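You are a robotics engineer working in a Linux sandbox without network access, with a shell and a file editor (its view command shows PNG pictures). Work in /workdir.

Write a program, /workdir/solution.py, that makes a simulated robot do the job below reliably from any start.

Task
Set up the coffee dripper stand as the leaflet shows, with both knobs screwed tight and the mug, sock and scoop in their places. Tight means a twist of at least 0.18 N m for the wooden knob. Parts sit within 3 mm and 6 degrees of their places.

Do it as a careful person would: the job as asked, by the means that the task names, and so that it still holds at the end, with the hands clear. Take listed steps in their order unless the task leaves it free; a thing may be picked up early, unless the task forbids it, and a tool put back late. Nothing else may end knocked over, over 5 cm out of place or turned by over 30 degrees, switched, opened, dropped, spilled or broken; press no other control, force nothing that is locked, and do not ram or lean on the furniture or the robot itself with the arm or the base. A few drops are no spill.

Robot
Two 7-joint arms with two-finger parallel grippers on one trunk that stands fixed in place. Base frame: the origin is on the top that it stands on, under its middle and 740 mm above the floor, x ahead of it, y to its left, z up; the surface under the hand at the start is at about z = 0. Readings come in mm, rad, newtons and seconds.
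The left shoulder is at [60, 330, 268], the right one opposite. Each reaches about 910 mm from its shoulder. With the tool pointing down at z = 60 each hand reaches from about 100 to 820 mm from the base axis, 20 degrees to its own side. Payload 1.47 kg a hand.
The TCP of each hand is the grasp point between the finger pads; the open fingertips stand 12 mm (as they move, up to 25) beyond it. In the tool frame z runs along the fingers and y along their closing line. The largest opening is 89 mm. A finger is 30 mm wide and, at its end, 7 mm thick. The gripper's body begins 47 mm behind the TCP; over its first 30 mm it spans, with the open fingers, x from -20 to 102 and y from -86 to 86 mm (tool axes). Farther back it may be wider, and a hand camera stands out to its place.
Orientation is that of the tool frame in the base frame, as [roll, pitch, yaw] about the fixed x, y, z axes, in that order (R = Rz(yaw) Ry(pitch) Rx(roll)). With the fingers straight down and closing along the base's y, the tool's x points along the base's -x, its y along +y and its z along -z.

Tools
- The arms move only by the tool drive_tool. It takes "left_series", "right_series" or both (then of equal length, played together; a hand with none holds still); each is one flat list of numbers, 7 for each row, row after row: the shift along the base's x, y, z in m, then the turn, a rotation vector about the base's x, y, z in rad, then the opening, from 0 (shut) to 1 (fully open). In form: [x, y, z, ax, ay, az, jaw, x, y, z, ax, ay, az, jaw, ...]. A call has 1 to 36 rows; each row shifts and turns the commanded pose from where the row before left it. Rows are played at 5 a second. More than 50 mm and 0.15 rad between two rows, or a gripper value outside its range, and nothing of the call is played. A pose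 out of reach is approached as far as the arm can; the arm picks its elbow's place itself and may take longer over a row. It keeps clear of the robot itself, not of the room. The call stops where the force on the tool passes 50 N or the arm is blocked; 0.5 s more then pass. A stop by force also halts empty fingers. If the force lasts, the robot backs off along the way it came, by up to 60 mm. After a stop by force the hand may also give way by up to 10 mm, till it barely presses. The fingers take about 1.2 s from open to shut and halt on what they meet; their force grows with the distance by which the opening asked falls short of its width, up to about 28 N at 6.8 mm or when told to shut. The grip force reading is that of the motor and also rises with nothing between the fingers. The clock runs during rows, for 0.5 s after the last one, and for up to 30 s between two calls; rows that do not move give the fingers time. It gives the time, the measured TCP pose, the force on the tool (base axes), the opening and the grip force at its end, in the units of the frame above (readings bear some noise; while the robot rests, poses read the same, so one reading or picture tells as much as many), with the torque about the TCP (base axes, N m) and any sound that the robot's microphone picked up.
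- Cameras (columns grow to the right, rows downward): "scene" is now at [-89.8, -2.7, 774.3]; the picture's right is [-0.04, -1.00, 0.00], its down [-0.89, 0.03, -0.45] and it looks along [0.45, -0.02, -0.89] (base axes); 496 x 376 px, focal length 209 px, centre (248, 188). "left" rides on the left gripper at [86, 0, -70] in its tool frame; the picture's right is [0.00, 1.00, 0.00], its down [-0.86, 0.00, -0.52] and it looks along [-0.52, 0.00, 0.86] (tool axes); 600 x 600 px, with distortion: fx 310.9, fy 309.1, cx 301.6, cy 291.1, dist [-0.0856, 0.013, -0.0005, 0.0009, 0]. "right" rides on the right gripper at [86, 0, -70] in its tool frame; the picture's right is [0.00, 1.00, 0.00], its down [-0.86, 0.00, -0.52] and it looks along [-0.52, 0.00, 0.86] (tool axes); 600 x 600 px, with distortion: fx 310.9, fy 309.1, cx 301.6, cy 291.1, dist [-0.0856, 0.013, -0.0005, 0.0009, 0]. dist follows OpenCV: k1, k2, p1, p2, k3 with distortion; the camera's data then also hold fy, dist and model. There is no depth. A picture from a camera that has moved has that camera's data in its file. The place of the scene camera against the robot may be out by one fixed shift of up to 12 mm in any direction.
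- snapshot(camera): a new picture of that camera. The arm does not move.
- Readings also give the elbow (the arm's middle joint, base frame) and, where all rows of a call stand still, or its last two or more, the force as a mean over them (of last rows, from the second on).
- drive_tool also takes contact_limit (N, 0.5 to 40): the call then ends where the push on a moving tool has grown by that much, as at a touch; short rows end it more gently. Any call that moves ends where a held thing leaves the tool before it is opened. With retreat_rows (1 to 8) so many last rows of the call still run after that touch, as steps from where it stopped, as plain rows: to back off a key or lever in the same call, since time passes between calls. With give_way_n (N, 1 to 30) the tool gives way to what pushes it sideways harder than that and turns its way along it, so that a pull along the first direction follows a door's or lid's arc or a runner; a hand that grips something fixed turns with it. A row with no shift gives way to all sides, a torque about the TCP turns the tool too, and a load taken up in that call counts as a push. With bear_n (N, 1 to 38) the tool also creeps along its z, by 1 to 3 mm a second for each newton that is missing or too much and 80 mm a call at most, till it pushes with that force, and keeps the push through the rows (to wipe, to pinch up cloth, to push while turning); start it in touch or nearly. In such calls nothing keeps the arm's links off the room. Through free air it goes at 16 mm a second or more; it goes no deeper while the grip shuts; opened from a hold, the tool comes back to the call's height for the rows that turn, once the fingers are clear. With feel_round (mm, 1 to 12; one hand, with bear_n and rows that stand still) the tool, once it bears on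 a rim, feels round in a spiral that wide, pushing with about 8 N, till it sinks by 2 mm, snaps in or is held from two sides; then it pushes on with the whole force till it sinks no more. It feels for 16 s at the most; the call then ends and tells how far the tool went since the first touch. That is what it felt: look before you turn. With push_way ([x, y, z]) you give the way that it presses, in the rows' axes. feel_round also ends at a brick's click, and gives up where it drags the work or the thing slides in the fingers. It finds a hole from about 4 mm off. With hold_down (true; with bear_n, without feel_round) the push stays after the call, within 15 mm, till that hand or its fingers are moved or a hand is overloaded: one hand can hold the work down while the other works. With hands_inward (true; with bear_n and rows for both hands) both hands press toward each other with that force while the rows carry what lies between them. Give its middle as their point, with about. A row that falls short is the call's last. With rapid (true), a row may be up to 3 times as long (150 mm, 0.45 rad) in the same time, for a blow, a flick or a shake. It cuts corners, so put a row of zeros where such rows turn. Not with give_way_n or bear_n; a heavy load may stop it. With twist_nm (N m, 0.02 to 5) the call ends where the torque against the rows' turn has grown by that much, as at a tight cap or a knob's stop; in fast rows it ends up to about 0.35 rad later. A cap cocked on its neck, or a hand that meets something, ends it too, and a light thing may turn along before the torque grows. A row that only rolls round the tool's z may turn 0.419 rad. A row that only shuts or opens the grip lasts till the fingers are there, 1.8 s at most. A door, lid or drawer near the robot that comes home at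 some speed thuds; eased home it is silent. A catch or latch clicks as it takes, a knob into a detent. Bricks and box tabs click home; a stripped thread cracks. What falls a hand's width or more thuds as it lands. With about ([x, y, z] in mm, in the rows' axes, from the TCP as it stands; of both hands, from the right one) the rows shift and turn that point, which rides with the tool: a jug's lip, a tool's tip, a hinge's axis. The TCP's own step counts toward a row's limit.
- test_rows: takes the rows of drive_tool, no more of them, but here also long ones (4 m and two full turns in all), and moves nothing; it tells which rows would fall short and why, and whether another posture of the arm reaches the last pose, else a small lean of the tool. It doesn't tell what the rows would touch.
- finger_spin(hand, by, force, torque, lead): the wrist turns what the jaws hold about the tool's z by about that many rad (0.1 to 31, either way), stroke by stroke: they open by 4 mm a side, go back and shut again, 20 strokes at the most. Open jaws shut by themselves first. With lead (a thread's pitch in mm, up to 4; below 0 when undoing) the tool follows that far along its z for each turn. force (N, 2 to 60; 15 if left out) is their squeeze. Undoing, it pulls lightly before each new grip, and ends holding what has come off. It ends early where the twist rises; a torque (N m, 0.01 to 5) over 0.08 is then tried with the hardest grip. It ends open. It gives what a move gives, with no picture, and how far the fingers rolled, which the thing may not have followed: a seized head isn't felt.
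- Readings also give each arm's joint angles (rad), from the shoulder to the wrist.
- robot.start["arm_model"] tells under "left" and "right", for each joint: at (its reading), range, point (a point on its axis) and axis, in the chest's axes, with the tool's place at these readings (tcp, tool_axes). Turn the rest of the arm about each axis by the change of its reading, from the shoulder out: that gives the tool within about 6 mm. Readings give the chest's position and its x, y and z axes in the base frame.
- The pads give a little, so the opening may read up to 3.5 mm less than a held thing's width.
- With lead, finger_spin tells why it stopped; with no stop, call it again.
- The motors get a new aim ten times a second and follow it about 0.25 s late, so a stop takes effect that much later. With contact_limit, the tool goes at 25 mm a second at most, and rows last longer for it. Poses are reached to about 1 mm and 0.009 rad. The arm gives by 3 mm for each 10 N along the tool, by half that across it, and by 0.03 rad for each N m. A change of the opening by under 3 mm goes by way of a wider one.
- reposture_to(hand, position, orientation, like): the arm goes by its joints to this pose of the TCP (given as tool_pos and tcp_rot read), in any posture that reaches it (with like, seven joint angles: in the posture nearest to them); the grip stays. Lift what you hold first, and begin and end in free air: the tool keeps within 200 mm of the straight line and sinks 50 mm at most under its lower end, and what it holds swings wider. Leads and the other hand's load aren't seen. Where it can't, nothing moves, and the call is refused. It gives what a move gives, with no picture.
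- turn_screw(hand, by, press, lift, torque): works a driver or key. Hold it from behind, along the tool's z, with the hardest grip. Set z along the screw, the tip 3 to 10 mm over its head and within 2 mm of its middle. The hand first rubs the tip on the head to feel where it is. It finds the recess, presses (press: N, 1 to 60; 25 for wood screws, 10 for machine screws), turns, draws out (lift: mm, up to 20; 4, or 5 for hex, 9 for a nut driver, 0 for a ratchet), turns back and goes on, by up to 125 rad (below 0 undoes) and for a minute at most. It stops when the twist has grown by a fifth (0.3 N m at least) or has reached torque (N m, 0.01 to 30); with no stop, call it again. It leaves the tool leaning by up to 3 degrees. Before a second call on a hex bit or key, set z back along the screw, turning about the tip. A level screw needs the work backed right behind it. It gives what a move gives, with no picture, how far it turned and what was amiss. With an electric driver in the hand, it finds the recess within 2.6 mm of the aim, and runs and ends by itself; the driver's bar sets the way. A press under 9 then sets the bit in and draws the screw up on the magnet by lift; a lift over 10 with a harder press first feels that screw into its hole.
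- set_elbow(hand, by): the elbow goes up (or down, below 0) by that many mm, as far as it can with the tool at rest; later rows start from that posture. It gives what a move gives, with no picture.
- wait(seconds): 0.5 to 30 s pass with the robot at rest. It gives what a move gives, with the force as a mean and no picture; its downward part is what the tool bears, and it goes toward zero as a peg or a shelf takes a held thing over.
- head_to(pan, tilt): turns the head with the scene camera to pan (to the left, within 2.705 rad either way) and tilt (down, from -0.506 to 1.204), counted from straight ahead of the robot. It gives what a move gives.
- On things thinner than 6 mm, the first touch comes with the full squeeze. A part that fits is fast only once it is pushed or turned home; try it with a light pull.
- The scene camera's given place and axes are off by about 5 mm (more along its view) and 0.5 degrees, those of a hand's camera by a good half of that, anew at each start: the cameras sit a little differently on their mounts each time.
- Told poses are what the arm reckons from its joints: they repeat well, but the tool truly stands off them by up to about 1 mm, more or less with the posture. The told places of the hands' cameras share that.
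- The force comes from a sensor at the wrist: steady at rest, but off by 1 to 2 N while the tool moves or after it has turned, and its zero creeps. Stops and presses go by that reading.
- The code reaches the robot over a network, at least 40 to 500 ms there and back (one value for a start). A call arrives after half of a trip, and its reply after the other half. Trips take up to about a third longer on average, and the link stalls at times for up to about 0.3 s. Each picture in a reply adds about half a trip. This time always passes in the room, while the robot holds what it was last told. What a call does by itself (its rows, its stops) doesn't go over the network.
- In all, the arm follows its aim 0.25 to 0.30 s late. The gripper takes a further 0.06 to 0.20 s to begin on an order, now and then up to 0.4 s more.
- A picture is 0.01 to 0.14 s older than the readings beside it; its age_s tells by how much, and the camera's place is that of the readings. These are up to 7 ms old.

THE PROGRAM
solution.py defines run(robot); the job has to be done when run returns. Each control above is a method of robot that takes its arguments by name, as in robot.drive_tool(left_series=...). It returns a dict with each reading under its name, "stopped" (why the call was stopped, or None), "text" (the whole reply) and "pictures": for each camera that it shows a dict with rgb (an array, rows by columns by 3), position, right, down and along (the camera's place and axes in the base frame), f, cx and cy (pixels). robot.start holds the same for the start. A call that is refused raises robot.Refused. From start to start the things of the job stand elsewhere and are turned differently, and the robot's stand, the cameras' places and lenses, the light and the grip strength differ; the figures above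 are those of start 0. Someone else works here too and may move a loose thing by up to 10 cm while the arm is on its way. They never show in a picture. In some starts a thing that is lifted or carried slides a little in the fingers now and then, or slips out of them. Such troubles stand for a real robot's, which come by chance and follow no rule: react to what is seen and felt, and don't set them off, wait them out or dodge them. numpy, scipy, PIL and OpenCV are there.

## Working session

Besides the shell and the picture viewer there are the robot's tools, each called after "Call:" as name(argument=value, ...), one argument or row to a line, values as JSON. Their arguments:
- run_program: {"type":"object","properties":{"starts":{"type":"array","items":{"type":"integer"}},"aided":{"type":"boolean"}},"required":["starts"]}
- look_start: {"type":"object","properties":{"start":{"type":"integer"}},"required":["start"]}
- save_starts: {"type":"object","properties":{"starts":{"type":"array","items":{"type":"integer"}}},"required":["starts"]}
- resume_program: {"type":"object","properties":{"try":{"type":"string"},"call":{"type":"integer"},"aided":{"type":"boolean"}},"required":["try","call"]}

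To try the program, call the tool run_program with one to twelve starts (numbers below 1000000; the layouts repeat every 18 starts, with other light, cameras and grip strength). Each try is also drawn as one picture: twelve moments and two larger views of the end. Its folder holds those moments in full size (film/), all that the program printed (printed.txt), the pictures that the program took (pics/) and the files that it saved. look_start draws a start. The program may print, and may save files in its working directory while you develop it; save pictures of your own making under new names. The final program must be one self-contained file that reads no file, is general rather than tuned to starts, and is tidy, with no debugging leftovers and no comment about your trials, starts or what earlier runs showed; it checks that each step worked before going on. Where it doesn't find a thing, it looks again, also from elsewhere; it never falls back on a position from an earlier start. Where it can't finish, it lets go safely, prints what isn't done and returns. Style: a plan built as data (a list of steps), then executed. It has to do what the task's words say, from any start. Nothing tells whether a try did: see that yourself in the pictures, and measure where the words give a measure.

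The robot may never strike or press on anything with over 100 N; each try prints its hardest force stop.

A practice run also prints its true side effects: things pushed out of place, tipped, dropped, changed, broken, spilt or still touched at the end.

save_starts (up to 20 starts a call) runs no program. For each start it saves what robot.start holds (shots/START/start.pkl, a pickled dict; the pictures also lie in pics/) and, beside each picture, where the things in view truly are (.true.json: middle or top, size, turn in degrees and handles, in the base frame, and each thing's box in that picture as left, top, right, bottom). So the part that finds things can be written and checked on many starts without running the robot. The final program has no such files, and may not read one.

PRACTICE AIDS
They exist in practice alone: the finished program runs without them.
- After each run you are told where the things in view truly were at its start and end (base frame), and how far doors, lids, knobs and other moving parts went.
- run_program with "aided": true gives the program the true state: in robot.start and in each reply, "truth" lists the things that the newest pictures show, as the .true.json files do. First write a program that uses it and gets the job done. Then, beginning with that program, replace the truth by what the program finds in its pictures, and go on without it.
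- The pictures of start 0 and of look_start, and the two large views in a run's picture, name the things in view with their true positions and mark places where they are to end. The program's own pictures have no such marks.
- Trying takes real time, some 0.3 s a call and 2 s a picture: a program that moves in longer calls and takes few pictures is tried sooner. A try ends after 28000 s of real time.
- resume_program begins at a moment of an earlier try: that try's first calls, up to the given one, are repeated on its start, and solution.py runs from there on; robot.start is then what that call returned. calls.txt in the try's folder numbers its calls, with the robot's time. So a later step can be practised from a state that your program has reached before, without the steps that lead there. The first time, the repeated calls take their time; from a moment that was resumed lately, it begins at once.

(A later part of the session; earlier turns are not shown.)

```bash
cd /workdir; cat src/50*.py src/60*.py src/62*.py
```

```text
# ------------------------------------------------------------------------------------------------- moving the robot

class Body:
    """Drives the robot and keeps the world's record of the arms up to date."""

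    def __init__(self, robot, world):
        self.robot, self.world = robot, world
        self.readings = {}
        self.jaw = {hand: 1.0 for hand in HANDS}
        self.note(robot.start)

    def note(self, reply):
        self.readings.update(reply)
        for hand in HANDS:
            rotation = Rotation.from_euler("xyz", self.readings[hand + "_tcp_rot"]).as_matrix()
            self.world.tool[hand] = make_pose(self.readings[hand + "_tool_pos"], rotation)
            self.world.joints[hand] = np.array(self.readings[hand + "_joint angles"])
            self.world.opening[hand] = self.readings[hand + "_opening"]
            load = self.world.load_of(hand)
            if load:
                load.pose = self.world.tool[hand] @ load.in_tool

    def call(self, control, **arguments):
        try:
            reply = getattr(self.robot, control)(**arguments)
        except self.robot.Refused as refusal:
            raise Refusal(f"{control} was refused: {refusal}") from None
        self.note(reply)
        for hand in HANDS:
            load = self.world.load_of(hand)
            if load and self.world.opening[hand] < 5:
                self.world.drop(load)
                raise Trouble(f"the {load.name} slipped out of the fingers")
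        return reply

    def mover(self, hand, **options):
        load = self.world.load_of(hand)
        return Mover(self.world, hand, self.world.opening[hand], load, load and load.in_tool, **options)

    def play(self, hand, steps, **feel):
        """Plays rows of shifts (mm) and turns; tells whether they were stopped by what the hand was to feel for."""
        for first in range(0, len(steps), 36):
            rows = [np.r_[step[:3] / 1000, step[3:], self.jaw[hand]] for step in steps[first:first + 36]]
            stopped = self.call("drive_tool", **{hand + "_series": np.ravel(rows).tolist()}, **feel)["stopped"]
            if stopped and not feel:
                raise Trouble(f"the {hand} hand was stopped: {stopped}")
            if stopped:
                return True
        return False

    def glide(self, hand, *poses, step=16.0, **feel):
        """Moves the tool on straight lines through the poses."""
        steps = []
        for start, end in zip((self.world.tool[hand], *poses), poses):
            change = difference(start, end)
            count = int(max(norm(change[:3]) / step, norm(change[3:]) / 0.1)) + 1
            steps += [change / count] * count
        return self.play(hand, steps, **feel)

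    def swing(self, hand, point, angle, pace, sink=0.0, **feel):
        """Swings the tool about the vertical through a point, by `pace` degrees a row, sinking as it goes."""
        shares = np.linspace(0, 1, int(abs(angle) / pace) + 2)
        poses = [raised(swung(self.world.tool[hand], point, share * angle), -share * sink) for share in shares]
        return self.play(hand, list(map(difference, poses, poses[1:])), **feel)

    def settle(self, hand, pose, tolerance=0.25):
        """Takes out what is left of the tool's distance from a pose that it has nearly reached."""
        for _ in range(4):
            distance, angle = gap(self.world.tool[hand], pose)
            if distance < tolerance and angle < tolerance:
                return
            self.play(hand, [difference(self.world.tool[hand], pose), np.zeros(6), np.zeros(6)])

    def set_opening(self, hand, opening):
        jaw = float(np.clip(opening / FULL_OPENING, 0, 1))
        if jaw != self.jaw[hand]:
            self.jaw[hand] = jaw
            self.play(hand, [np.zeros(6)] * 2)

    def route(self, hand, goal):
        return self.mover(hand, slack=TRAVEL_SLACK).route(self.world.joints[hand], goal)

    def travel(self, options):
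        """Goes through free air to the cheapest of some (cost, hand, posture), the way counted in; gives the hand."""
        options = [[cost + length([self.world.joints[hand], goal]), cost, hand, goal, None] for cost, hand, goal in options]
        for _ in range(12):
            if not options:
                break
            options.sort(key=lambda option: option[0])
            _, cost, hand, goal, path = options.pop(0)
            if path is None:
                path = self.route(hand, goal)
                options += [[cost + length(path), cost, hand, goal, path]] if path else []
            elif self.follow_path(hand, path):
                return hand
            else:
                options = [option[:4] + [None] for option in options]
        ready = [option for option in options if option[4]]
        if ready and self.follow_path(ready[0][2], ready[0][4]):
            return ready[0][2]
        raise Blocked("there is no free way for the arm")

    def follow_path(self, hand, path):
        """Follows a path of postures, finding a new one where the arm strays from it; tells whether it arrived."""
        goal = path[-1]
        for _ in range(3):
            try:
                if all(self.hop(hand, joints) or joints is goal for joints in waypoints(hand, path)):
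                    return True
            except Refusal:
                return False
            path = self.route(hand, goal)
            if path is None:
                break
        return False

    def make_way(self, hand, needed, wanted=50.0):
        """Takes an idle arm away from the postures that the other arm is going to need."""
        busy = np.concatenate([self.world.arm_balls(OTHER[hand], joints) for joints in needed])

        def distance(joints):
            balls = self.world.arm_balls(hand, joints)
            gaps = (cdist(balls[:, :3], busy[:, :3]) - busy[:, 3] - balls[:, 3:]).min(1)
            return min(gaps[:UPPER_COUNT].min() * 1.5, gaps[UPPER_COUNT:].min(), 170)

        now = distance(self.world.joints[hand])
        if now < wanted:
            self.park(hand, lambda joints: np.inf if distance(joints) <= now else
                      max(wanted - distance(joints), 0) / 15 - distance(joints) / 80)

    def park(self, hand, cost):
        """Draws an arm in, to the folded posture that costs least, if it can get there."""
        parked = folded_postures(np.clip(self.world.joints[hand][6], -2, 2))
        parked = parked[self.mover(hand, slack=1.5 * TRAVEL_SLACK).arm_room(parked) >= 0]
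        options = [(cost(joints), hand, joints) for joints in parked]
        with suppress(Blocked):
            self.travel([option for option in options if np.isfinite(option[0])])

    def reach(self, hand, goal, needed):
        """Brings an arm to a posture; the other arm makes way for that, and for the postures that are needed next."""
        way = list(np.linspace(self.world.joints[hand], goal, 6))
        self.make_way(OTHER[hand], needed + way[2:])
        try:
            self.travel([(0, hand, goal)])
        except Blocked:
            self.make_way(OTHER[hand], needed + way, wanted=150)
            self.travel([(0, hand, goal)])

    def hop(self, hand, joints):
        """One straight move of the joints; tells whether the arm took the posture that was asked."""
        pose = tool_pose(hand, joints)
        reply = self.call("reposture_to", hand=hand, position=pose[:3, 3].tolist(), like=joints.tolist(),
                          orientation=roll_pitch_yaw(pose))
        if reply["stopped"]:
            raise Trouble(f"the {hand} arm was stopped on its way: {reply['stopped']}")
        return np.abs(self.world.joints[hand] - joints).max() < 0.2


def waypoints(hand, path):
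    """Cuts a path into moves so short that the tool stays near the straight line between their ends."""
    found = []
    for start, end in zip(path, path[1:]):
        for count in range(1, 9):
            line = np.linspace(start, end, 2 * count + 1)
            tcp = arm_frames(hand, line)[1]["tcp"]
            bulge = norm(tcp[1::2] - (tcp[:-1:2] + tcp[2::2]) / 2, axis=1).max()
            sag = (np.minimum(tcp[:-1:2, 2], tcp[2::2, 2]) - tcp[1::2, 2]).max()
            if bulge < 110 and sag < 25 and np.abs(end - start).max() / count < 2.2:
                break
        found += list(line[2:-1:2]) + [end]
    return found


# ------------------------------------------------------------------------------------------------------- pictures

# For warmth, redness and brightness: where a colour begins, is full, starts to fade and ends.
COLOURS = {
    "red wood": ((0.3, 0.8, 5, 6), None, None),
    "light wood": ((0.18, 0.36, 0.85, 1.2), (-1, -0.9, 0.06, 0.12), None),
    "brass": ((0.18, 0.4, 5, 6), (-2, -1.9, 0.0, 0.05), None),
    "clay": ((0.2, 0.4, 0.95, 1.2), (0.02, 0.07, 1, 2), None),
    "cloth": ((0.1, 0.2, 0.5, 0.7), (-1, -0.9, 0.0, 0.04), None),
    "blue": ((-6, -5, -0.5, -0.25), None, None),
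    "paper": ((0.0, 0.08, 0.3, 0.45), None, (0.1, 0.3, 1.0, 1.3)),
    "grey": ((-0.4, -0.2, 0.08, 0.18), None, None),
}


class View:
    """One picture, with its camera's geometry and the parts of the robot that may stand in it.

    The camera stands off its told place by two twists: `mount`, shared by all its pictures, and this picture's `own`.
    """

    def __init__(self, camera, picture, world, mount):
        self.camera, self.mount, self.own = camera, mount, np.zeros(6)
        self.rgb = np.asarray(picture["rgb"], np.float32)
        self.size = np.array(self.rgb.shape[1::-1])
        axes = Rotation.from_matrix(np.c_[picture["right"], picture["down"], picture["along"]]).as_matrix()
        self.told = make_pose(picture["position"], axes)
        self.focal = np.array([picture["f"], picture.get("fy", picture["f"])])
        self.middle = np.array([picture["cx"], picture["cy"]]) - 0.5
        self.lens = np.array(picture.get("dist", np.zeros(5)), float)
        self.tools = dict(world.tool)
        self.robot = robot_bodies(world, camera)
        self.update()
        self.hidden = self.robot_mask()
        self.tones, self.likeness = self.balanced_tones(world), {}

    def update(self):
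        self.pose = self.told @ from_twist(self.mount + self.own)
        self.eye = self.pose[:3, 3]

    def pose_of(self, thing):
        """Where a thing was when the picture was taken."""
        return self.tools[thing.holder] @ thing.in_tool if thing.holder else thing.pose

    def project(self, points):
        """Pixels of points; those behind the camera or far off its axis land far outside the picture."""
        local = (points - self.eye) @ self.pose[:3, :3]
        depth = np.maximum(local[..., 2], 1e-3)
        x, y = local[..., 0] / depth, local[..., 1] / depth
        k1, k2, p1, p2, k3 = self.lens
        r2 = np.minimum(x * x + y * y, 3.0)
        scale = 1 + r2 * (k1 + r2 * (k2 + r2 * k3))
        bent = np.stack([x * scale + 2 * p1 * x * y + p2 * (r2 + 2 * np.minimum(x * x, 3)),
                         y * scale + 2 * p2 * x * y + p1 * (r2 + 2 * np.minimum(y * y, 3))], -1)
        return np.clip(bent * self.focal + self.middle, -2e4, 2e4)

    def rays(self, pixels):
        """Directions through pixels, scaled to a depth of 1."""
        flat = cv2.undistortPoints(((pixels - self.middle) / self.focal)[:, None], np.eye(3), self.lens)[:, 0]
        return np.c_[flat, np.ones(len(flat))] @ self.pose[:3, :3].T

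    def depth(self, points):
        return (points - self.eye) @ self.pose[:3, 2]

    def on_plane(self, pixels, height):
        rays = self.rays(pixels)
        return self.eye + rays * ((height - self.eye[2]) / np.minimum(rays[:, 2], -1e-3))[:, None]

    def frames(self, pixels, border=0):
        return ((pixels >= border) & (pixels <= self.size - 1 - border)).all(-1)

    def sample(self, image, pixels):
        """Values of an image at an array (rows, columns, 2) of pixels; zero outside."""
        return cv2.remap(image, pixels.astype(np.float32), None, cv2.INTER_LINEAR)

    def fill(self, mask, corners, value=1):
        """Paints a convex piece, cut off just in front of the camera."""
        depth = self.depth(corners)
        front, back = corners[depth > 12], corners[depth <= 12]
        if len(front) < 1:
            return
        share = ((depth[depth > 12] - 12)[:, None] / (depth[depth > 12][:, None] - depth[depth <= 12]))[..., None]
        corners = np.r_[front, (front[:, None] + share * (back - front[:, None])).reshape(-1, 3)]
        corners = corners[cv2.convexHull(self.project(corners).astype(np.float32), returnPoints=False)[:, 0]]
        outline = np.linspace(corners, np.roll(corners, -1, 0), 6, endpoint=False, axis=1).reshape(-1, 3)
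        cv2.fillPoly(mask, [self.project(outline).round().astype(np.int32)], value)

    def robot_mask(self):
        mask = np.zeros(self.size[::-1], np.uint8)
        for pose, solid in self.robot:
            self.fill(mask, apply(pose, solid.corners))
        return cv2.dilate(mask, np.ones((5, 5), np.uint8)) > 0

    def balanced_tones(self, world):
        """Warmth, redness and brightness of each pixel, counted from those of the grey table."""
        red, green, blue = np.moveaxis(np.log(cv2.GaussianBlur(self.rgb, (0, 0), 0.6) + 6), 2, 0)
        tones = np.dstack([red - blue, (red + blue) / 2 - green, green])
        rows, columns = np.nonzero(~self.hidden[::5, ::5])
        points = self.on_plane(np.c_[columns, rows] * 5.0, 0.0)
        on_top = norm(points - (100, 0, 0), axis=1) < 300 if world.table is None else world.inside_table(points) > 20
        seen = tones[rows * 5, columns * 5]
        neutral = np.abs(seen[:, 0]) < 0.4
        seen = seen[neutral & on_top] if (neutral & on_top).sum() > 150 else seen[neutral]
        return tones - np.median(seen[np.abs(seen[:, 0] - np.percentile(seen[:, 0], 15)) < 0.1], 0)

    def like(self, colour):
        """How much each pixel looks like a colour, from 0 to 1."""
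        if colour not in self.likeness:
            shares = [np.interp(self.tones[..., channel], limits, (0, 1, 1, 0))
                      for channel, limits in enumerate(COLOURS[colour]) if limits]
            print_size = 9 if colour == "paper" else 1
            self.likeness[colour] = cv2.morphologyEx(np.prod(shares, axis=0).astype(np.float32), cv2.MORPH_CLOSE,
                                                     np.ones((print_size, print_size)))
        return self.likeness[colour]


BALL = Solid(np.concatenate([ring(np.cos(a), np.sin(a), count=10) for a in (-1.3, -0.7, 0, 0.7, 1.3)]) * 1.08)


def robot_bodies(world, camera):
    """The robot as (pose, convex solid) pairs, less the housing of the camera that looks."""
    bodies = [(np.eye(4), solid) for solid in COLUMNS + (TRUNK[:3] if camera == "scene" else TRUNK)]
    for hand in HANDS:
        solids = hand_solids(world.opening[hand]) + ([] if hand == camera else CAMERA_HOUSING)
        bodies += [(world.tool[hand], solid) for solid in solids]
        centres, radii, _, _ = link_balls(hand, world.joints[hand])
        pieces = [np.r_[BALL.corners * radii[i] + centres[i], BALL.corners * radii[i + 1] + centres[i + 1]]
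                  for i in range(LINK_COUNT - 1)]
        bodies += [(np.eye(4), Solid(corners)) for corners in pieces]
    return bodies


# -------------------------------------------------------------------------------------------------- finding things

def find_table(views, cell=PLANK / 16):
    """Pose of the table's rectangle, from the edges and plank seams that the views show in the plane of its top."""
    ticks = np.arange(-140, 141) * cell
    plane = np.stack(np.broadcast_arrays(ticks[None, :], ticks[:, None], 0.0), -1)
    total, count = np.zeros(plane.shape[:2] + (5,), np.float32), np.zeros(plane.shape[:2] + (1,), np.float32)
    for view in views:
        pixels = view.project(plane)
        known = cv2.erode(view.sample((~view.hidden).astype(np.float32), pixels), np.ones((5, 5))) > 0.99
        smooth = cv2.medianBlur(view.tones, 5)
        tones = view.sample(smooth, pixels)[..., ::2] * np.float32((3, 1))
        seams = np.clip(view.tones[..., 2] - smooth[..., 2], 0, 0.08) * view.like("grey")
        seams = view.sample(cv2.dilate(seams, np.ones((3, 3))), pixels)
        total += np.dstack([*np.gradient(cv2.GaussianBlur(tones, (0, 0), 0.8), axis=(1, 0)), seams]) * known[..., None]
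        count += known[..., None]
    slopes, seams = np.split(total / np.maximum(count, 1), [4], axis=2)
    slopes, seams = slopes / (norm(slopes, axis=2, keepdims=True) + 0.05), seams[..., 0] / 0.08
    half_x, half_y = np.round(TABLE_HALF / cell).astype(int)
    best = (-np.inf, None)
    for yaw in range(180):
        frame, spin = turn(2, yaw), cv2.getRotationMatrix2D((140, 140), yaw, 1.0)
        turned, lines = (cv2.warpAffine(image, spin, seams.shape) for image in (slopes, seams))
        along, across = (np.hypot(*(turned[..., c] * frame[0, k] + turned[..., c + 2] * frame[1, k] for c in (0, 1)))
                         for k in (0, 1))
        lines = lines - (np.roll(lines, 3, 0) + np.roll(lines, -3, 0)) / 2
        sides, lines = (cv2.blur(image, (2 * half_x + 1, 1)) * half_x for image in (across - along, lines))
        ends = cv2.blur(along - across, (1, 2 * half_y + 1)) * half_y
        score = sum(np.roll(sides, k * half_y, 0) + np.roll(ends, k * half_x, 1) for k in (1, -1))
        score += sum(np.roll(lines, 16 * k, 0) for k in range(-2, 3))
        for foot in apply(inverse(frame), list(SHOULDER.values())):
            score[:, np.abs(ticks - foot[0]) > TABLE_HALF[0] - 30] = -np.inf
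            score[np.abs(ticks - foot[1]) > TABLE_HALF[1] - 30] = -np.inf
        row, column = np.unravel_index(score.argmax(), score.shape)
        if score[row, column] > best[0]:
            best = (score[row, column], frame @ shift(ticks[column], ticks[row]))
    return best[1]


def covered(view, things):
    """Mask of the pixels that the robot or these things take up."""
    mask = np.zeros(view.size[::-1], np.uint8)
    for thing in things:
        for solid in thing.shape.solids:
            view.fill(mask, apply(view.pose_of(thing), solid.corners))
    grow = 2 * int(view.focal[0] / 110) + 1
    return (cv2.dilate(mask, np.ones((grow, grow), np.uint8)) > 0) | view.hidden


class Evidence:
    """How well the colours in some views bear out a shape at given poses; other things' pixels count for nothing."""

    def __init__(self, world, views, thing):
        self.world, self.views, self.shape = world, views, thing.shape
        self.palette = sorted(set(self.shape.colours))
        self.dot_layer = np.array([self.palette.index(colour) for colour in self.shape.dot_colours])
        self.maps, self.free = [], []
        for view in views:
            others = [other for other in world.located() if other is not thing and not (
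                thing.shape is SOCK and other.shape is BEAKER)]
            free = ~covered(view, others)
            against = 0.35 + 0.65 * view.like("grey")
            layers = [(view.like(colour) - (1 - view.like(colour)) * against) * free for colour in self.palette]
            self.maps.append(np.pad(np.array(layers, np.float32), ((0, 0), (1, 1), (1, 1))))
            self.free.append(np.pad(free, 1))

    def weigh(self, poses, index, count=None):
        """For each pose, in one view: the pixels for it less those against it, the pixels seen, and all of its pixels."""
        view, shape, dots = self.views[index], self.shape, slice(count)
        rotations = np.swapaxes(poses[:, :3, :3], 1, 2)
        points = shape.dots[dots] @ rotations + poses[:, None, :3, 3]
        facing = np.einsum("pnj,pnj->pn", shape.normals[dots] @ rotations, view.eye - points)
        weight = np.maximum(facing, 0) * view.focal[0] ** 2 / np.maximum(view.depth(points), 100) ** 3
        weight *= shape.dot_area * len(shape.dots) / points.shape[1]
        column, row = np.moveaxis(np.clip(view.project(points) + 1.5, 0, view.size + 1).astype(int), 2, 0)
        return ((weight * self.maps[index][self.dot_layer[dots], row, column]).sum(1),
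                (weight * self.free[index][row, column]).sum(1), weight.sum(1))

    def score(self, poses):
        return sum(self.weigh(poses, index, 400)[0] for index in range(len(self.views)))

    def judge(self, pose):
        """The share of the visible surface that has the right colour (-1 to 1), and the share that is best seen."""
        support, seen, whole = np.array([self.weigh(pose[None], index) for index in range(len(self.views))])[..., 0].T
        return support.sum() / max(seen.sum(), 1.0), (seen / np.maximum(whole, 1.0)).max()

    def seeds(self, index, rest, spacing):
        """Places on the table near which a view shows the shape's colours."""
        view = self.views[index]
        shown = cv2.morphologyEx(np.uint8(self.maps[index].max(0)[1:-1, 1:-1] > 0.3), cv2.MORPH_OPEN, np.ones((3, 3)))
        rows, columns = np.nonzero(shown[::2, ::2])
        if not len(rows):
            return np.zeros((0, 2))
        points = view.on_plane(np.c_[columns, rows] * 2.0, apply(rest, self.shape.centre)[2])
        cells = np.unique(np.round(points[self.world.inside_table(points) > -10, :2] / spacing), axis=0)
        reach = int(min(0.4 * self.shape.radius, 32) / spacing)
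        around = np.array(list(itertools.product(range(-reach, reach + 1), repeat=2)))
        places = np.unique((cells[:, None] + around).reshape(-1, 2), axis=0) * spacing
        return places[self.world.inside_table(np.c_[places, np.zeros(len(places))]) > 0.3 * self.shape.radius - 20]

    def best_poses(self, rests, first=0):
        """For each way of lying, the pose on the table that fits best, with its score; tries the views from `first` on."""
        random, found = np.random.default_rng(2), []
        spacing = float(np.clip(self.shape.radius / 10, 5, 20))
        for rest in rests:
            centred = shift(*-apply(rest, self.shape.centre)[:2]) @ rest
            round_ = self.shape.spins and abs(rest[2, 2]) > 0.99
            yaws = [0.0] if round_ else np.radians(np.arange(0, 360, 15 if self.shape.radius < 80 else 10))
            tries = []
            for index in range(first, len(self.views)):
                places = np.array([(x, y, yaw) for x, y in self.seeds(index, rest, spacing) for yaw in yaws])
                if len(places):
                    scores = np.concatenate([self.weigh(laid(part, centred), index, 70)[0]
                                             for part in np.array_split(places, len(places) // 3000 + 1)])
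                    tries += distinct(places[np.argsort(-scores)[:600]], self.shape.radius)
            if not tries:
                continue
            tries = np.array(tries)
            for size in (1.0, 0.7, 0.5, 0.3, 0.2, 0.1):
                moves = random.normal(0, 1, (len(tries), 30, 3)) * size * (spacing, spacing, 0.2 * (not round_))
                moves[:, 0] = 0
                moved = tries[:, None] + moves
                scores = self.score(laid(moved.reshape(-1, 3), centred)).reshape(len(tries), -1)
                order = np.argsort(-scores.max(1))[:max(3, len(tries) * 2 // 3)]
                tries = moved[order, scores[order].argmax(1)]
            found.append((scores.max(), laid(tries[:1], centred)[0]))
        return sorted(found, key=lambda entry: -entry[0])


class SheetEvidence(Evidence):
    """The leaflet is large, flat and often close to a camera, so its pixels are counted along their rays."""

    def weigh(self, poses, index, count=None):
        view, sheets = self.views[index], poses @ SHEET
        pixels = evenly_spread(6 * (count or 600))[:, :2] * (view.size - 1)
        column, row = (pixels + 1.5).astype(int).T
        eye = np.einsum("pj,pjk->pk", view.eye - sheets[:, :3, 3], sheets[:, :3, :3])[:, None]
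        rays = view.rays(pixels) @ sheets[:, :3, :3]
        t = -eye[..., 1:2] / np.where(np.abs(rays[..., 1:2]) < 1e-6, 1e-6, rays[..., 1:2])
        weight = ((np.abs(eye + t * rays)[..., ::2] < SHEET_HALF) & (t > 0)).all(-1) * view.size.prod() / len(pixels)
        return weight @ self.maps[index][0, row, column], weight @ self.free[index][row, column], weight.sum(1)


def laid(places, rest):
    """Poses from rows of (x, y, yaw)."""
    poses = np.tile(np.eye(4), (len(places), 1, 1))
    poses[:, :3, :3], poses[:, :2, 3] = axis_rotation(2, places[:, 2]), places[:, :2]
    return poses @ rest


def distinct(places, radius, count=6):
    """The first few of the rows (x, y, yaw) that are not near one another."""
    kept = []
    while len(places) and len(kept) < count:
        kept.append(places[0])
        turned = np.abs(np.angle(np.exp(1j * (places[:, 2] - places[0, 2]))))
        places = places[(norm(places[:, :2] - places[0, :2], axis=1) > 0.4 * radius) | (turned > 0.7)]
    return kept
```

```bash
cd /workdir; cat src/64*.py src/66*.py
```

```text
# ------------------------------------------------------------------------------------------- measuring by the edges

def spread(sideways, upward, tilt, yaw):
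    """How far a pose may be off, in mm and degrees, as six standard deviations in base axes (if held: tool axes)."""
    return np.array([sideways, sideways, upward, *np.radians((tilt, tilt, yaw))])


LYING_FLAT, LYING_LOOSELY = spread(20, 0.2, 0.1, 20), spread(20, 3, 6, 20)
SEATED, STANDING_FAST = spread(2, 2, 2, 6), spread(1.5, 0.4, 0.4, 2)
HELD = np.array([3, 1.2, 3, *np.radians((1.2, 3, 1.5))])
MOUNT_SPREAD, VIEW_SPREAD = spread(2, 2, 0.25, 0.25), spread(0.6, 0.6, 0.12, 0.12)
WIDE_SEARCH, NARROW_SEARCH = (14, 10, 7, 4, 3, 2.5), (5, 3.5, 2.5, 2.5)


@dataclass
class Support:
    """The share of a thing's visible outline that lies on an edge, and the number of points that were tried."""
    share: float
    count: int

    @property
    def merit(self):
        return self.count * (self.share - 0.45)

    @property
    def confirms(self):
        return self.share >= 0.5 and self.count >= 15

    @property
    def denies(self):
        return self.share < 0.35 and self.count >= 30


def sight_blocked(world, view, thing, points):
    """Which points near a thing's outline are hidden by something else, or lie against something of its colour."""
    rays = points - view.eye
    distance, blocked = norm(rays, axis=1), np.zeros(len(points), bool)
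    for other in world.located():
        pose = view.pose_of(other)
        near = norm(np.cross(apply(pose, other.shape.centre) - view.eye, rays), axis=1) < other.shape.radius * distance
        if other is not thing and near.any():
            hit = other.shape.first_hit(apply(inverse(pose), view.eye), rays[near] @ pose[:3, :3])
            alike = other.shape.colours[0] == thing.shape.colours[0]
            blocked[near] |= hit < (np.inf if alike else 1 - 4 / distance[near])
    column, row = np.clip(view.project(points).round().astype(int), 0, view.size - 1).T
    behind = np.flatnonzero(view.hidden[row, column] & ~blocked)
    for pose, solid in view.robot if len(behind) else ():
        enter, leave = solid.crossing(apply(inverse(pose), view.eye), rays[behind] @ pose[:3, :3])
        blocked[behind] |= (enter < leave) & (leave > 0) & (enter < 1.01)
    return blocked


def outline(world, view, thing):
    """Points on the edges of a thing that a view shows, in the thing's frame, with their outward steps and colours."""
    shape, pose = thing.shape, view.pose_of(thing)
    eye = apply(inverse(pose), view.eye)
    shown = np.flatnonzero((shape.edge_faces @ np.r_[eye, 1]).prod(1) < 0)
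    starts, ends = np.swapaxes(shape.edge_ends[shown], 0, 1)
    middles = (starts + ends) / 2 - eye
    counts = norm(np.cross(ends - starts, middles), axis=1) / (middles ** 2).sum(1) * view.focal[0] / 2.5
    marks = np.arange(0.5, counts.sum(), max(1.0, counts.sum() / 500))
    which = np.searchsorted(np.cumsum(counts), marks)
    edge, along = shown[which], (ends - starts)[which]
    points = starts[which] + along * ((np.cumsum(counts)[which] - marks) / counts[which])[:, None]
    outward = unit(np.cross(along, points - eye))
    outward *= (np.sign((outward * shape.edge_away[edge]).sum(1)) * norm(points - eye, axis=1) / view.focal[0])[:, None]
    hit = shape.first_hit(eye, points + outward - eye)
    keep = np.where(shape.edge_is_rim[edge], hit > 1 - 1.5 / norm(points - eye, axis=1), np.isinf(hit))
    keep &= view.frames(view.project(apply(pose, points)), 6)
    for hole in shape.holes:
        keep &= shape.edge_is_rim[edge] | ~hole.contains(points)
    for side in (2.5, -2.5):
        keep[keep] = ~sight_blocked(world, view, thing, apply(pose, (points + side * outward)[keep]))
    return points[keep], outward[keep], shape.edge_colours[edge][keep]


def edge_offsets(view, pixels, normals, colours, reach):
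    """How far outward along each normal the picture shows the edge of that colour, and how clearly (0 to 1)."""
    offsets = np.arange(-reach - 4, reach + 4.1, 0.5)
    lines = pixels[:, None] + offsets[:, None] * normals[:, None]
    sideways = normals[:, None, ::-1] * (1, -1)
    rgb = sum(view.sample(view.rgb, lines + k * sideways) for k in (-1, 0, 1)) / 3
    like = np.zeros(lines.shape[:2])
    for colour in set(colours):
        like[colours == colour] = view.sample(view.like(colour), lines[colours == colour])
    slope = ndimage.gaussian_filter1d(rgb, 1.5, axis=1, order=1)
    slope = norm(slope - 0.6 * slope.mean(2, keepdims=True), axis=2)
    contrast = slope / (ndimage.uniform_filter1d(rgb.mean(2), 7, axis=1) + 20)
    like = ndimage.uniform_filter1d(like, 4, axis=1)
    middle, before, after = slope[:, 8:-8], slope[:, 7:-9], slope[:, 9:-7]
    clarity = (contrast / (contrast + 0.025))[:, 8:-8] * (0.25 + 0.75 * like[:, 4:-12]) * (1 - 0.4 * like[:, 13:-3])
    clarity *= (middle >= before) & (middle > after)
    best = np.arange(len(pixels)), (clarity * (1 - 0.35 * (offsets[8:-8] / reach) ** 2)).argmax(1)
    bend = np.minimum(before[best] + after[best] - 2 * middle[best], -1e-6)
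    return offsets[8:-8][best[1]] + 0.25 * np.clip((before[best] - after[best]) / bend, -1, 1), clarity[best]


def edge_equations(world, view, thing, reach):
    """Misses in pixels, their clarity, and how they change with a twist of the thing and with one of the camera."""
    local, outward, colours = outline(world, view, thing)
    if len(local) < 5:
        return None
    pose = view.pose_of(thing)
    points = apply(pose, local)
    pixels = view.project(points)
    jacobian = np.stack([view.project(points + 0.1 * axis) - pixels for axis in (X, Y, Z)], 2) * 10
    outward = outward @ pose[:3, :3].T
    along = np.einsum("nij,nj->ni", jacobian, np.cross(outward, points - view.eye))
    normals = unit(along[:, ::-1] * (1, -1))
    normals *= np.sign(np.einsum("ni,nij,nj->n", normals, jacobian, outward))[:, None]
    misses, clarity = edge_offsets(view, pixels, normals, colours, reach)
    gain = np.einsum("ni,nij->nj", normals, jacobian)
    by_thing = np.c_[gain @ pose[:3, :3], np.cross(local - thing.shape.centre, gain @ pose[:3, :3])]
    by_camera = -np.c_[gain @ view.pose[:3, :3], np.cross(points - view.eye, gain) @ view.pose[:3, :3]]
    return misses, clarity, by_thing, by_camera


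def fit(world, views, spreads, reaches=WIDE_SEARCH, calibrate=False):
    """Moves things, and a little the cameras, until their outlines lie on the edges in the views.

    spreads maps each thing, the base first, to how far its pose may be off. Gives each thing's support.
    """
    cameras = sorted({view.camera for view in views}) if calibrate else []
    slots = {key: np.arange(6) + 6 * index for index, key in enumerate([*spreads, *views, *cameras])}
    state, prior = np.zeros(6 * len(slots)), np.zeros((6 * len(slots),) * 2)
    first_poses = {thing: thing.pose @ shift(*thing.shape.centre) for thing in spreads}
    for thing, deviations in spreads.items():
        whiten = np.kron(np.eye(2), (thing.in_tool if thing.holder else thing.pose)[:3, :3]) / deviations[:, None]
        prior[np.ix_(slots[thing], slots[thing])] = whiten.T @ whiten + np.diag([0, 0, 0, 0, 0, 1e8 * thing.shape.spins])
    for view in views:
        state[slots[view]], prior[slots[view], slots[view]] = view.own, VIEW_SPREAD ** -2
        if calibrate:
            state[slots[view.camera]], prior[slots[view.camera], slots[view.camera]] = view.mount, MOUNT_SPREAD ** -2
    for reach in reaches:
        rows, misses, clarity, owners = [np.zeros((0, len(state)))], [], [], []
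        for view, thing in itertools.product(views, spreads):
            found = edge_equations(world, view, thing, reach)
            if found:
                rows.append(np.zeros((len(found[0]), len(state))))
                rows[-1][:, slots[thing]], rows[-1][:, slots[view]] = found[2:]
                if calibrate:
                    rows[-1][:, slots[view.camera]] = found[3]
                misses, clarity, owners = misses + list(found[0]), clarity + list(found[1]), owners + [thing] * len(found[0])
        rows, misses, clarity, step = np.concatenate(rows), np.array(misses), np.array(clarity), np.zeros(len(state))
        for scale in np.geomspace(reach / 2, max(reach / 6, 0.5), 4):
            weights = np.clip(3 * clarity - 0.3, 0, 1) / (1 + ((misses - rows @ step) / scale) ** 2) ** 1.5 / max(scale, 0.8) ** 2
            step = np.linalg.solve(rows.T * weights @ rows + prior, rows.T @ (weights * misses) - prior @ state)
        state = state + step
        for thing, pose in first_poses.items():
            world.put(thing, pose @ from_twist(state[slots[thing]]) @ shift(*-thing.shape.centre))
        for view in views:
            view.own = state[slots[view]]
            if calibrate:
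                view.mount[:] = state[slots[view.camera]]
            view.update()
    on_edge = (np.abs(misses - rows @ step) < 1.2) & (clarity > 0.15)
    return {thing: Support(on_edge[own].sum() / max(own.sum(), 1), own.sum())
            for thing in spreads for own in [np.array([owner is thing for owner in owners], bool)]}


def best_fit(world, views, thing, spreads, poses, searches=(WIDE_SEARCH,)):
    """Fits a thing from each of some poses, with its landmarks; keeps the best outcome if the edges bear it out."""
    def state():
        return [(part, part.pose) for part in spreads], [(view, view.own) for view in views]

    def restore(parts, twists):
        for part, pose in parts:
            world.put(part, pose)
        for view, view.own in twists:
            view.update()

    first, outcomes = state(), []
    for pose, reaches in itertools.product(poses, searches):
        world.put(thing, pose)
        outcomes.append((fit(world, views, spreads, reaches)[thing], state()))
        restore(*first)
    support, best = max(outcomes, key=lambda outcome: (outcome[0].confirms, outcome[0].merit))
    if support.confirms:
        restore(*best)
    return support


# ---------------------------------------------------------------------------------------------------------- looking

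HEAD_PANS, HEAD_TILT = (-1.1, -2.2, 1.1, 2.2, 0.0), 1.2
TALLEST_LOOSE_THING = 115.0
SURVEY_TARGETS = [(x, y, 0) for y in (-150, 170) for x in (-360, 0, 360)]
FROM_HIGH_ABOVE = [(elevation, distance) for distance in (450, 380, 520) for elevation in (80, 65, 50)]
FROM_ABOVE = [(elevation, distance) for distance in (240, 300, 380) for elevation in (75, 60, 45)]
FROM_THE_SIDE = [(elevation, distance) for distance in (220, 280, 350) for elevation in (25, 38, 12, 52)]

FROM_AFAR = [(elevation, distance) for distance in (380, 450, 320) for elevation in (30, 42, 20)]
SLIDES = [shift(x, 0, z) @ turn(1, angle) for x in (0, 14, -14) for z in (0, 12) for angle in (0, 12, -12)][1:]


def viewing_pose(target, azimuth, elevation, distance, roll):
    """The tool pose from which the hand's camera sees a target a little above the fingers."""
    facing = shift(*target) @ turn(2, azimuth) @ turn(1, 90 - elevation) @ shift(z=distance) @ turn(0, 180)
    return facing @ turn(2, roll) @ turn(0, -15) @ inverse(CAMERA_IN_TOOL)


def hidden_share(world, hand, eye, points, sought):
    """The share of some points that the other arm, the trunk or things other than those sought hide from an eye."""
    rays, balls = points - eye, world.arm_balls(OTHER[hand])
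    along = np.clip((balls[:, :3] - eye) @ rays.T / (rays ** 2).sum(1), 0, 1)
    hidden = (norm(eye + along[..., None] * rays - balls[:, None, :3], axis=2) < balls[:, 3:] + 2).any(0)
    for solid in TRUNK + COLUMNS:
        enter, leave = solid.crossing(eye, rays)
        hidden |= (enter < leave) & (leave > 0) & (enter < 1)
    for thing in world.located():
        near = norm(np.cross(thing.centre - eye, unit(rays)), axis=1).min() < thing.shape.radius
        if near and thing not in sought:
            hidden |= thing.shape.first_hit(apply(inverse(thing.pose), eye), rays @ thing.pose[:3, :3]) < 0.99
    return hidden.mean()


def viewpoints(world, hand, points, stances, sought=(), earlier=()):
    """A few (cost, hand, posture) from which a hand sees some points.

    stances lists (elevation, distance) in order of preference. The line of sight should differ from the earlier ones.
    """
    target, mover = points.mean(0), Mover(world, hand, world.opening[hand], slack=TRAVEL_SLACK + 4)
    poses, costs = [], []
    for (rank, (elevation, distance)), azimuth in itertools.product(enumerate(stances), range(0, 360, 20)):
        sight = direction(azimuth, elevation)
        rolled = np.array([viewing_pose(target, azimuth, elevation, distance, roll) for roll in range(0, 360, 45)])
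        reach = norm(rolled[:, :3, 3] - 240 * rolled[:, :3, 2] - SHOULDER[hand], axis=1)
        rolled = rolled[(reach > 270) & (reach < 680)]
        rolled = rolled[mover.hand_room(rolled) >= 0] if len(rolled) else rolled
        if len(rolled):
            sameness = max([abs(sight @ unit(view.eye - target)) for view in earlier], default=0)
            cost = 0.12 * rank + 8 * max(sameness - 0.55, 0)
            cost += 6 * hidden_share(world, hand, target + distance * sight, points, sought)
            poses += list(rolled)
            costs += [cost] * len(rolled)
    effort = [np.dot(gap(world.tool[hand], pose), (1 / 900, 1 / 200)) + 0.5 * max(pose[2, 2] + 0.3, 0)
              + 0.4 * max(unit(SHOULDER[hand] - pose[:3, 3]) @ pose[:3, 2], 0) for pose in poses]
    found = []
    for index in np.argsort(np.add(costs, effort))[:150]:
        joints, strain = mover.ranked_postures(poses[index])
        if len(joints):
            found.append((costs[index] + 0.6 * strain[0], hand, joints[0]))
        if len(found) >= 12:
            break
    return found


def landmarks_of(thing):
    return apply(thing.pose, thing.shape.dots[:24])


def looseness(thing):
    return LYING_LOOSELY if thing.shape in (SOCK, SCOOP) or 3 < tilt_of(thing.pose) < 87 else LYING_FLAT


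class Eyes:
    """Takes pictures and keeps the world's record of the things up to date."""

    def __init__(self, body):
        self.body, self.world = body, body.world
        self.mounts = {camera: np.zeros(6) for camera in ("scene", *HANDS)}

    def picture(self, camera):
        reply = self.body.call("snapshot", camera=camera)
        return View(camera, reply["pictures"][camera], self.world, self.mounts[camera])

    def look(self, points, stances, sought=(), earlier=(), hands=HANDS):
        """Takes a picture of some points with whichever free hand gets the better view."""
        return self.picture(self.body.travel([option for hand in hands if not self.world.load_of(hand)
                                              for option in viewpoints(self.world, hand, points, stances, sought, earlier)]))

    def look_round(self, points, stances, sought, count, hands=HANDS):
        """Pictures of some points from different sides, as many of `count` as the arms can take."""
        views = []
        with suppress(Blocked):
            for _ in range(count):
                views.append(self.look(points, stances, sought, views, hands))
        return views

    def find_room(self):
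        """Finds the table and the leaflet, which stands with its back to the wall."""
        world, leaflet, views = self.world, self.world["leaflet"], []
        for pan in HEAD_PANS:
            self.body.call("head_to", pan=pan, tilt=HEAD_TILT)
            views.append(self.picture("scene"))
        world.table = find_table(views)
        views += [self.picture(hand) for hand in HANDS]
        evidence = SheetEvidence(world, views, leaflet)
        for _, pose in evidence.best_poses(LEAFLET.starts):
            leaflet.pose = pose if evidence.judge(pose)[0] > 0.2 else None
        if world.table[:3, 1] @ (-X if leaflet.pose is None else leaflet.pose[:3, 1]) < 0:
            world.table = world.table @ turn(2, 180)
        return views[-2:]

    def search(self, thing, views, rests, first=0):
        """Looks for a thing in the views from `first` on, and checks it in all of them; tells whether it was found."""
        evidence = Evidence(self.world, views, thing)
        found = evidence.best_poses(rests, first)
        poses = [pose for score, pose in found if score > 0.6 * found[0][0] and evidence.judge(pose)[0] > 0.25]
        if poses:
            self.world.put(thing, poses[0])
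            if not self.measure_loose(thing, views, poses).confirms:
                self.world.forget(thing)
        return thing.pose is not None

    def measure_loose(self, thing, views, poses):
        """Fits a thing that lies by itself, from each of some poses and from their lookalikes."""
        poses = [pose @ change for pose in poses for change in [np.eye(4), *thing.shape.lookalikes]]
        return best_fit(self.world, views, thing, {thing: looseness(thing)}, poses)

    def measure_on_stand(self, thing, views, poses=None):
        """Fits a thing that is held over the stand or sits on it, together with the stand's frame."""
        spreads = {**dict.fromkeys(self.world.frame(), STANDING_FAST), thing: HELD if thing.holder else SEATED}
        searches = (WIDE_SEARCH,) if poses else (NARROW_SEARCH, WIDE_SEARCH)
        return best_fit(self.world, views, thing, spreads, poses or [thing.pose], searches)

    def survey(self, views, things, fallen=False):
        """Looks over the table, front first, until some things are found or every part of it was seen twice."""
        world, targets, searched = self.world, apply(self.world.table, SURVEY_TARGETS), 0
        world.floor = TALLEST_LOOSE_THING * (len(things) > 1)
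        try:
            for count, target in enumerate([*targets, *targets]):
                with suppress(Blocked):
                    views.append(self.look(target + ring(150, 0, count=8), FROM_HIGH_ABOVE,
                                           earlier=views[-len(targets):][:1] if count >= len(targets) else ()))
                if count >= 2:
                    if all([self.search(thing, views, thing.shape.lies if fallen else thing.shape.starts, searched)
                            for thing in things if thing.pose is None]):
                        return
                    searched = len(views)
        finally:
            world.floor = 0.0

    def calibrate(self):
        """Learns how the hands' cameras sit on their mounts, from views of the base from several sides."""
        base, views = self.world["base"], []
        for hand, stances in itertools.product(HANDS, (FROM_ABOVE, FROM_ABOVE[::-1], FROM_ABOVE)):
            with suppress(Blocked):
                views.append(self.look(landmarks_of(base), stances, [base], views[-2:], [hand]))
        if not self.measure_loose(base, views, [base.pose]).confirms:
            self.find_again(base, views[-1:])
            raise Trouble("the base was not where it had been seen")
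        seen = [thing for thing in self.world.located()
                if norm(thing.centre - base.centre) < 300 and thing.shape is not LEAFLET]
        fit(self.world, views, {thing: looseness(thing) for thing in seen}, calibrate=True)

    def find_again(self, thing, views=()):
        """Looks for a thing that is not where it was: in the views at hand, round its last place, then everywhere."""
        around, views = np.r_[thing.centre[:2], 0] + ring(130, 0, count=8), list(views)
        self.world.forget(thing)
        if views and self.search(thing, views, thing.shape.lies):
            return
        for _ in range(2):
            with suppress(Blocked):
                views.append(self.look(around, FROM_HIGH_ABOVE, earlier=views))
                if self.search(thing, views, thing.shape.lies, len(views) - 1):
                    return
        self.find_anywhere(thing)

    def find_anywhere(self, thing):
        self.survey([], [thing], fallen=True)
        if thing.pose is None:
            raise Lost(f"the {thing.name} is nowhere to be seen")

    def confirm(self, thing, views):
        """Measures a loose thing in fresh views; finds it and its neighbours again, and says no, if they were moved."""
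        gone = [other for other in self.world.located() if other is not thing and other.seat is None and not other.holder
                and other.shape is not LEAFLET and norm(other.centre - thing.centre) < 220 and self.is_gone(other, views)]
        there = self.measure_loose(thing, views, [thing.pose]).confirms
        if not there:
            self.find_again(thing, views)
        for other in gone:
            with suppress(Lost):
                self.find_again(other, views)
        return there and not gone

    def is_gone(self, thing, views):
        share, seen = Evidence(self.world, views, thing).judge(thing.pose)
        return seen > 0.6 and share < -0.1

    def inspect(self, thing):
        """Takes a close look at a loose thing, wherever it is by now."""
        if thing.pose is None:
            self.find_anywhere(thing)
        views = []
        for _ in range(3):
            views = [self.look(landmarks_of(thing), FROM_ABOVE, [thing], views)]
            if self.confirm(thing, views):
                return
        raise Trouble(f"the {thing.name} cannot be made out")

    def measure_load(self, thing, point):
        """Measures a held thing against the stand near the point where they are to meet; tells whether that worked."""
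        world, hand, base = self.world, thing.holder, self.world["base"]
        nearest = sorted(apply(thing.pose, thing.shape.dots[:60]), key=lambda dot: norm(dot - point))
        views = self.look_round(np.r_[point + ring(14, 2, count=6), nearest[:12:2]], FROM_THE_SIDE, [thing], 2)
        views.append(self.picture(hand))
        if best_fit(world, views, base, dict.fromkeys(world.frame(), STANDING_FAST), [base.pose]).denies:
            self.find_again(base, views)
            raise Trouble("the base has moved")
        support = self.measure_on_stand(thing, views)
        if support.share < 0.6:
            support = self.measure_on_stand(thing, views, [thing.pose] + [
                world.tool[hand] @ slide @ thing.in_tool for slide in SLIDES])
        return not support.denies
```

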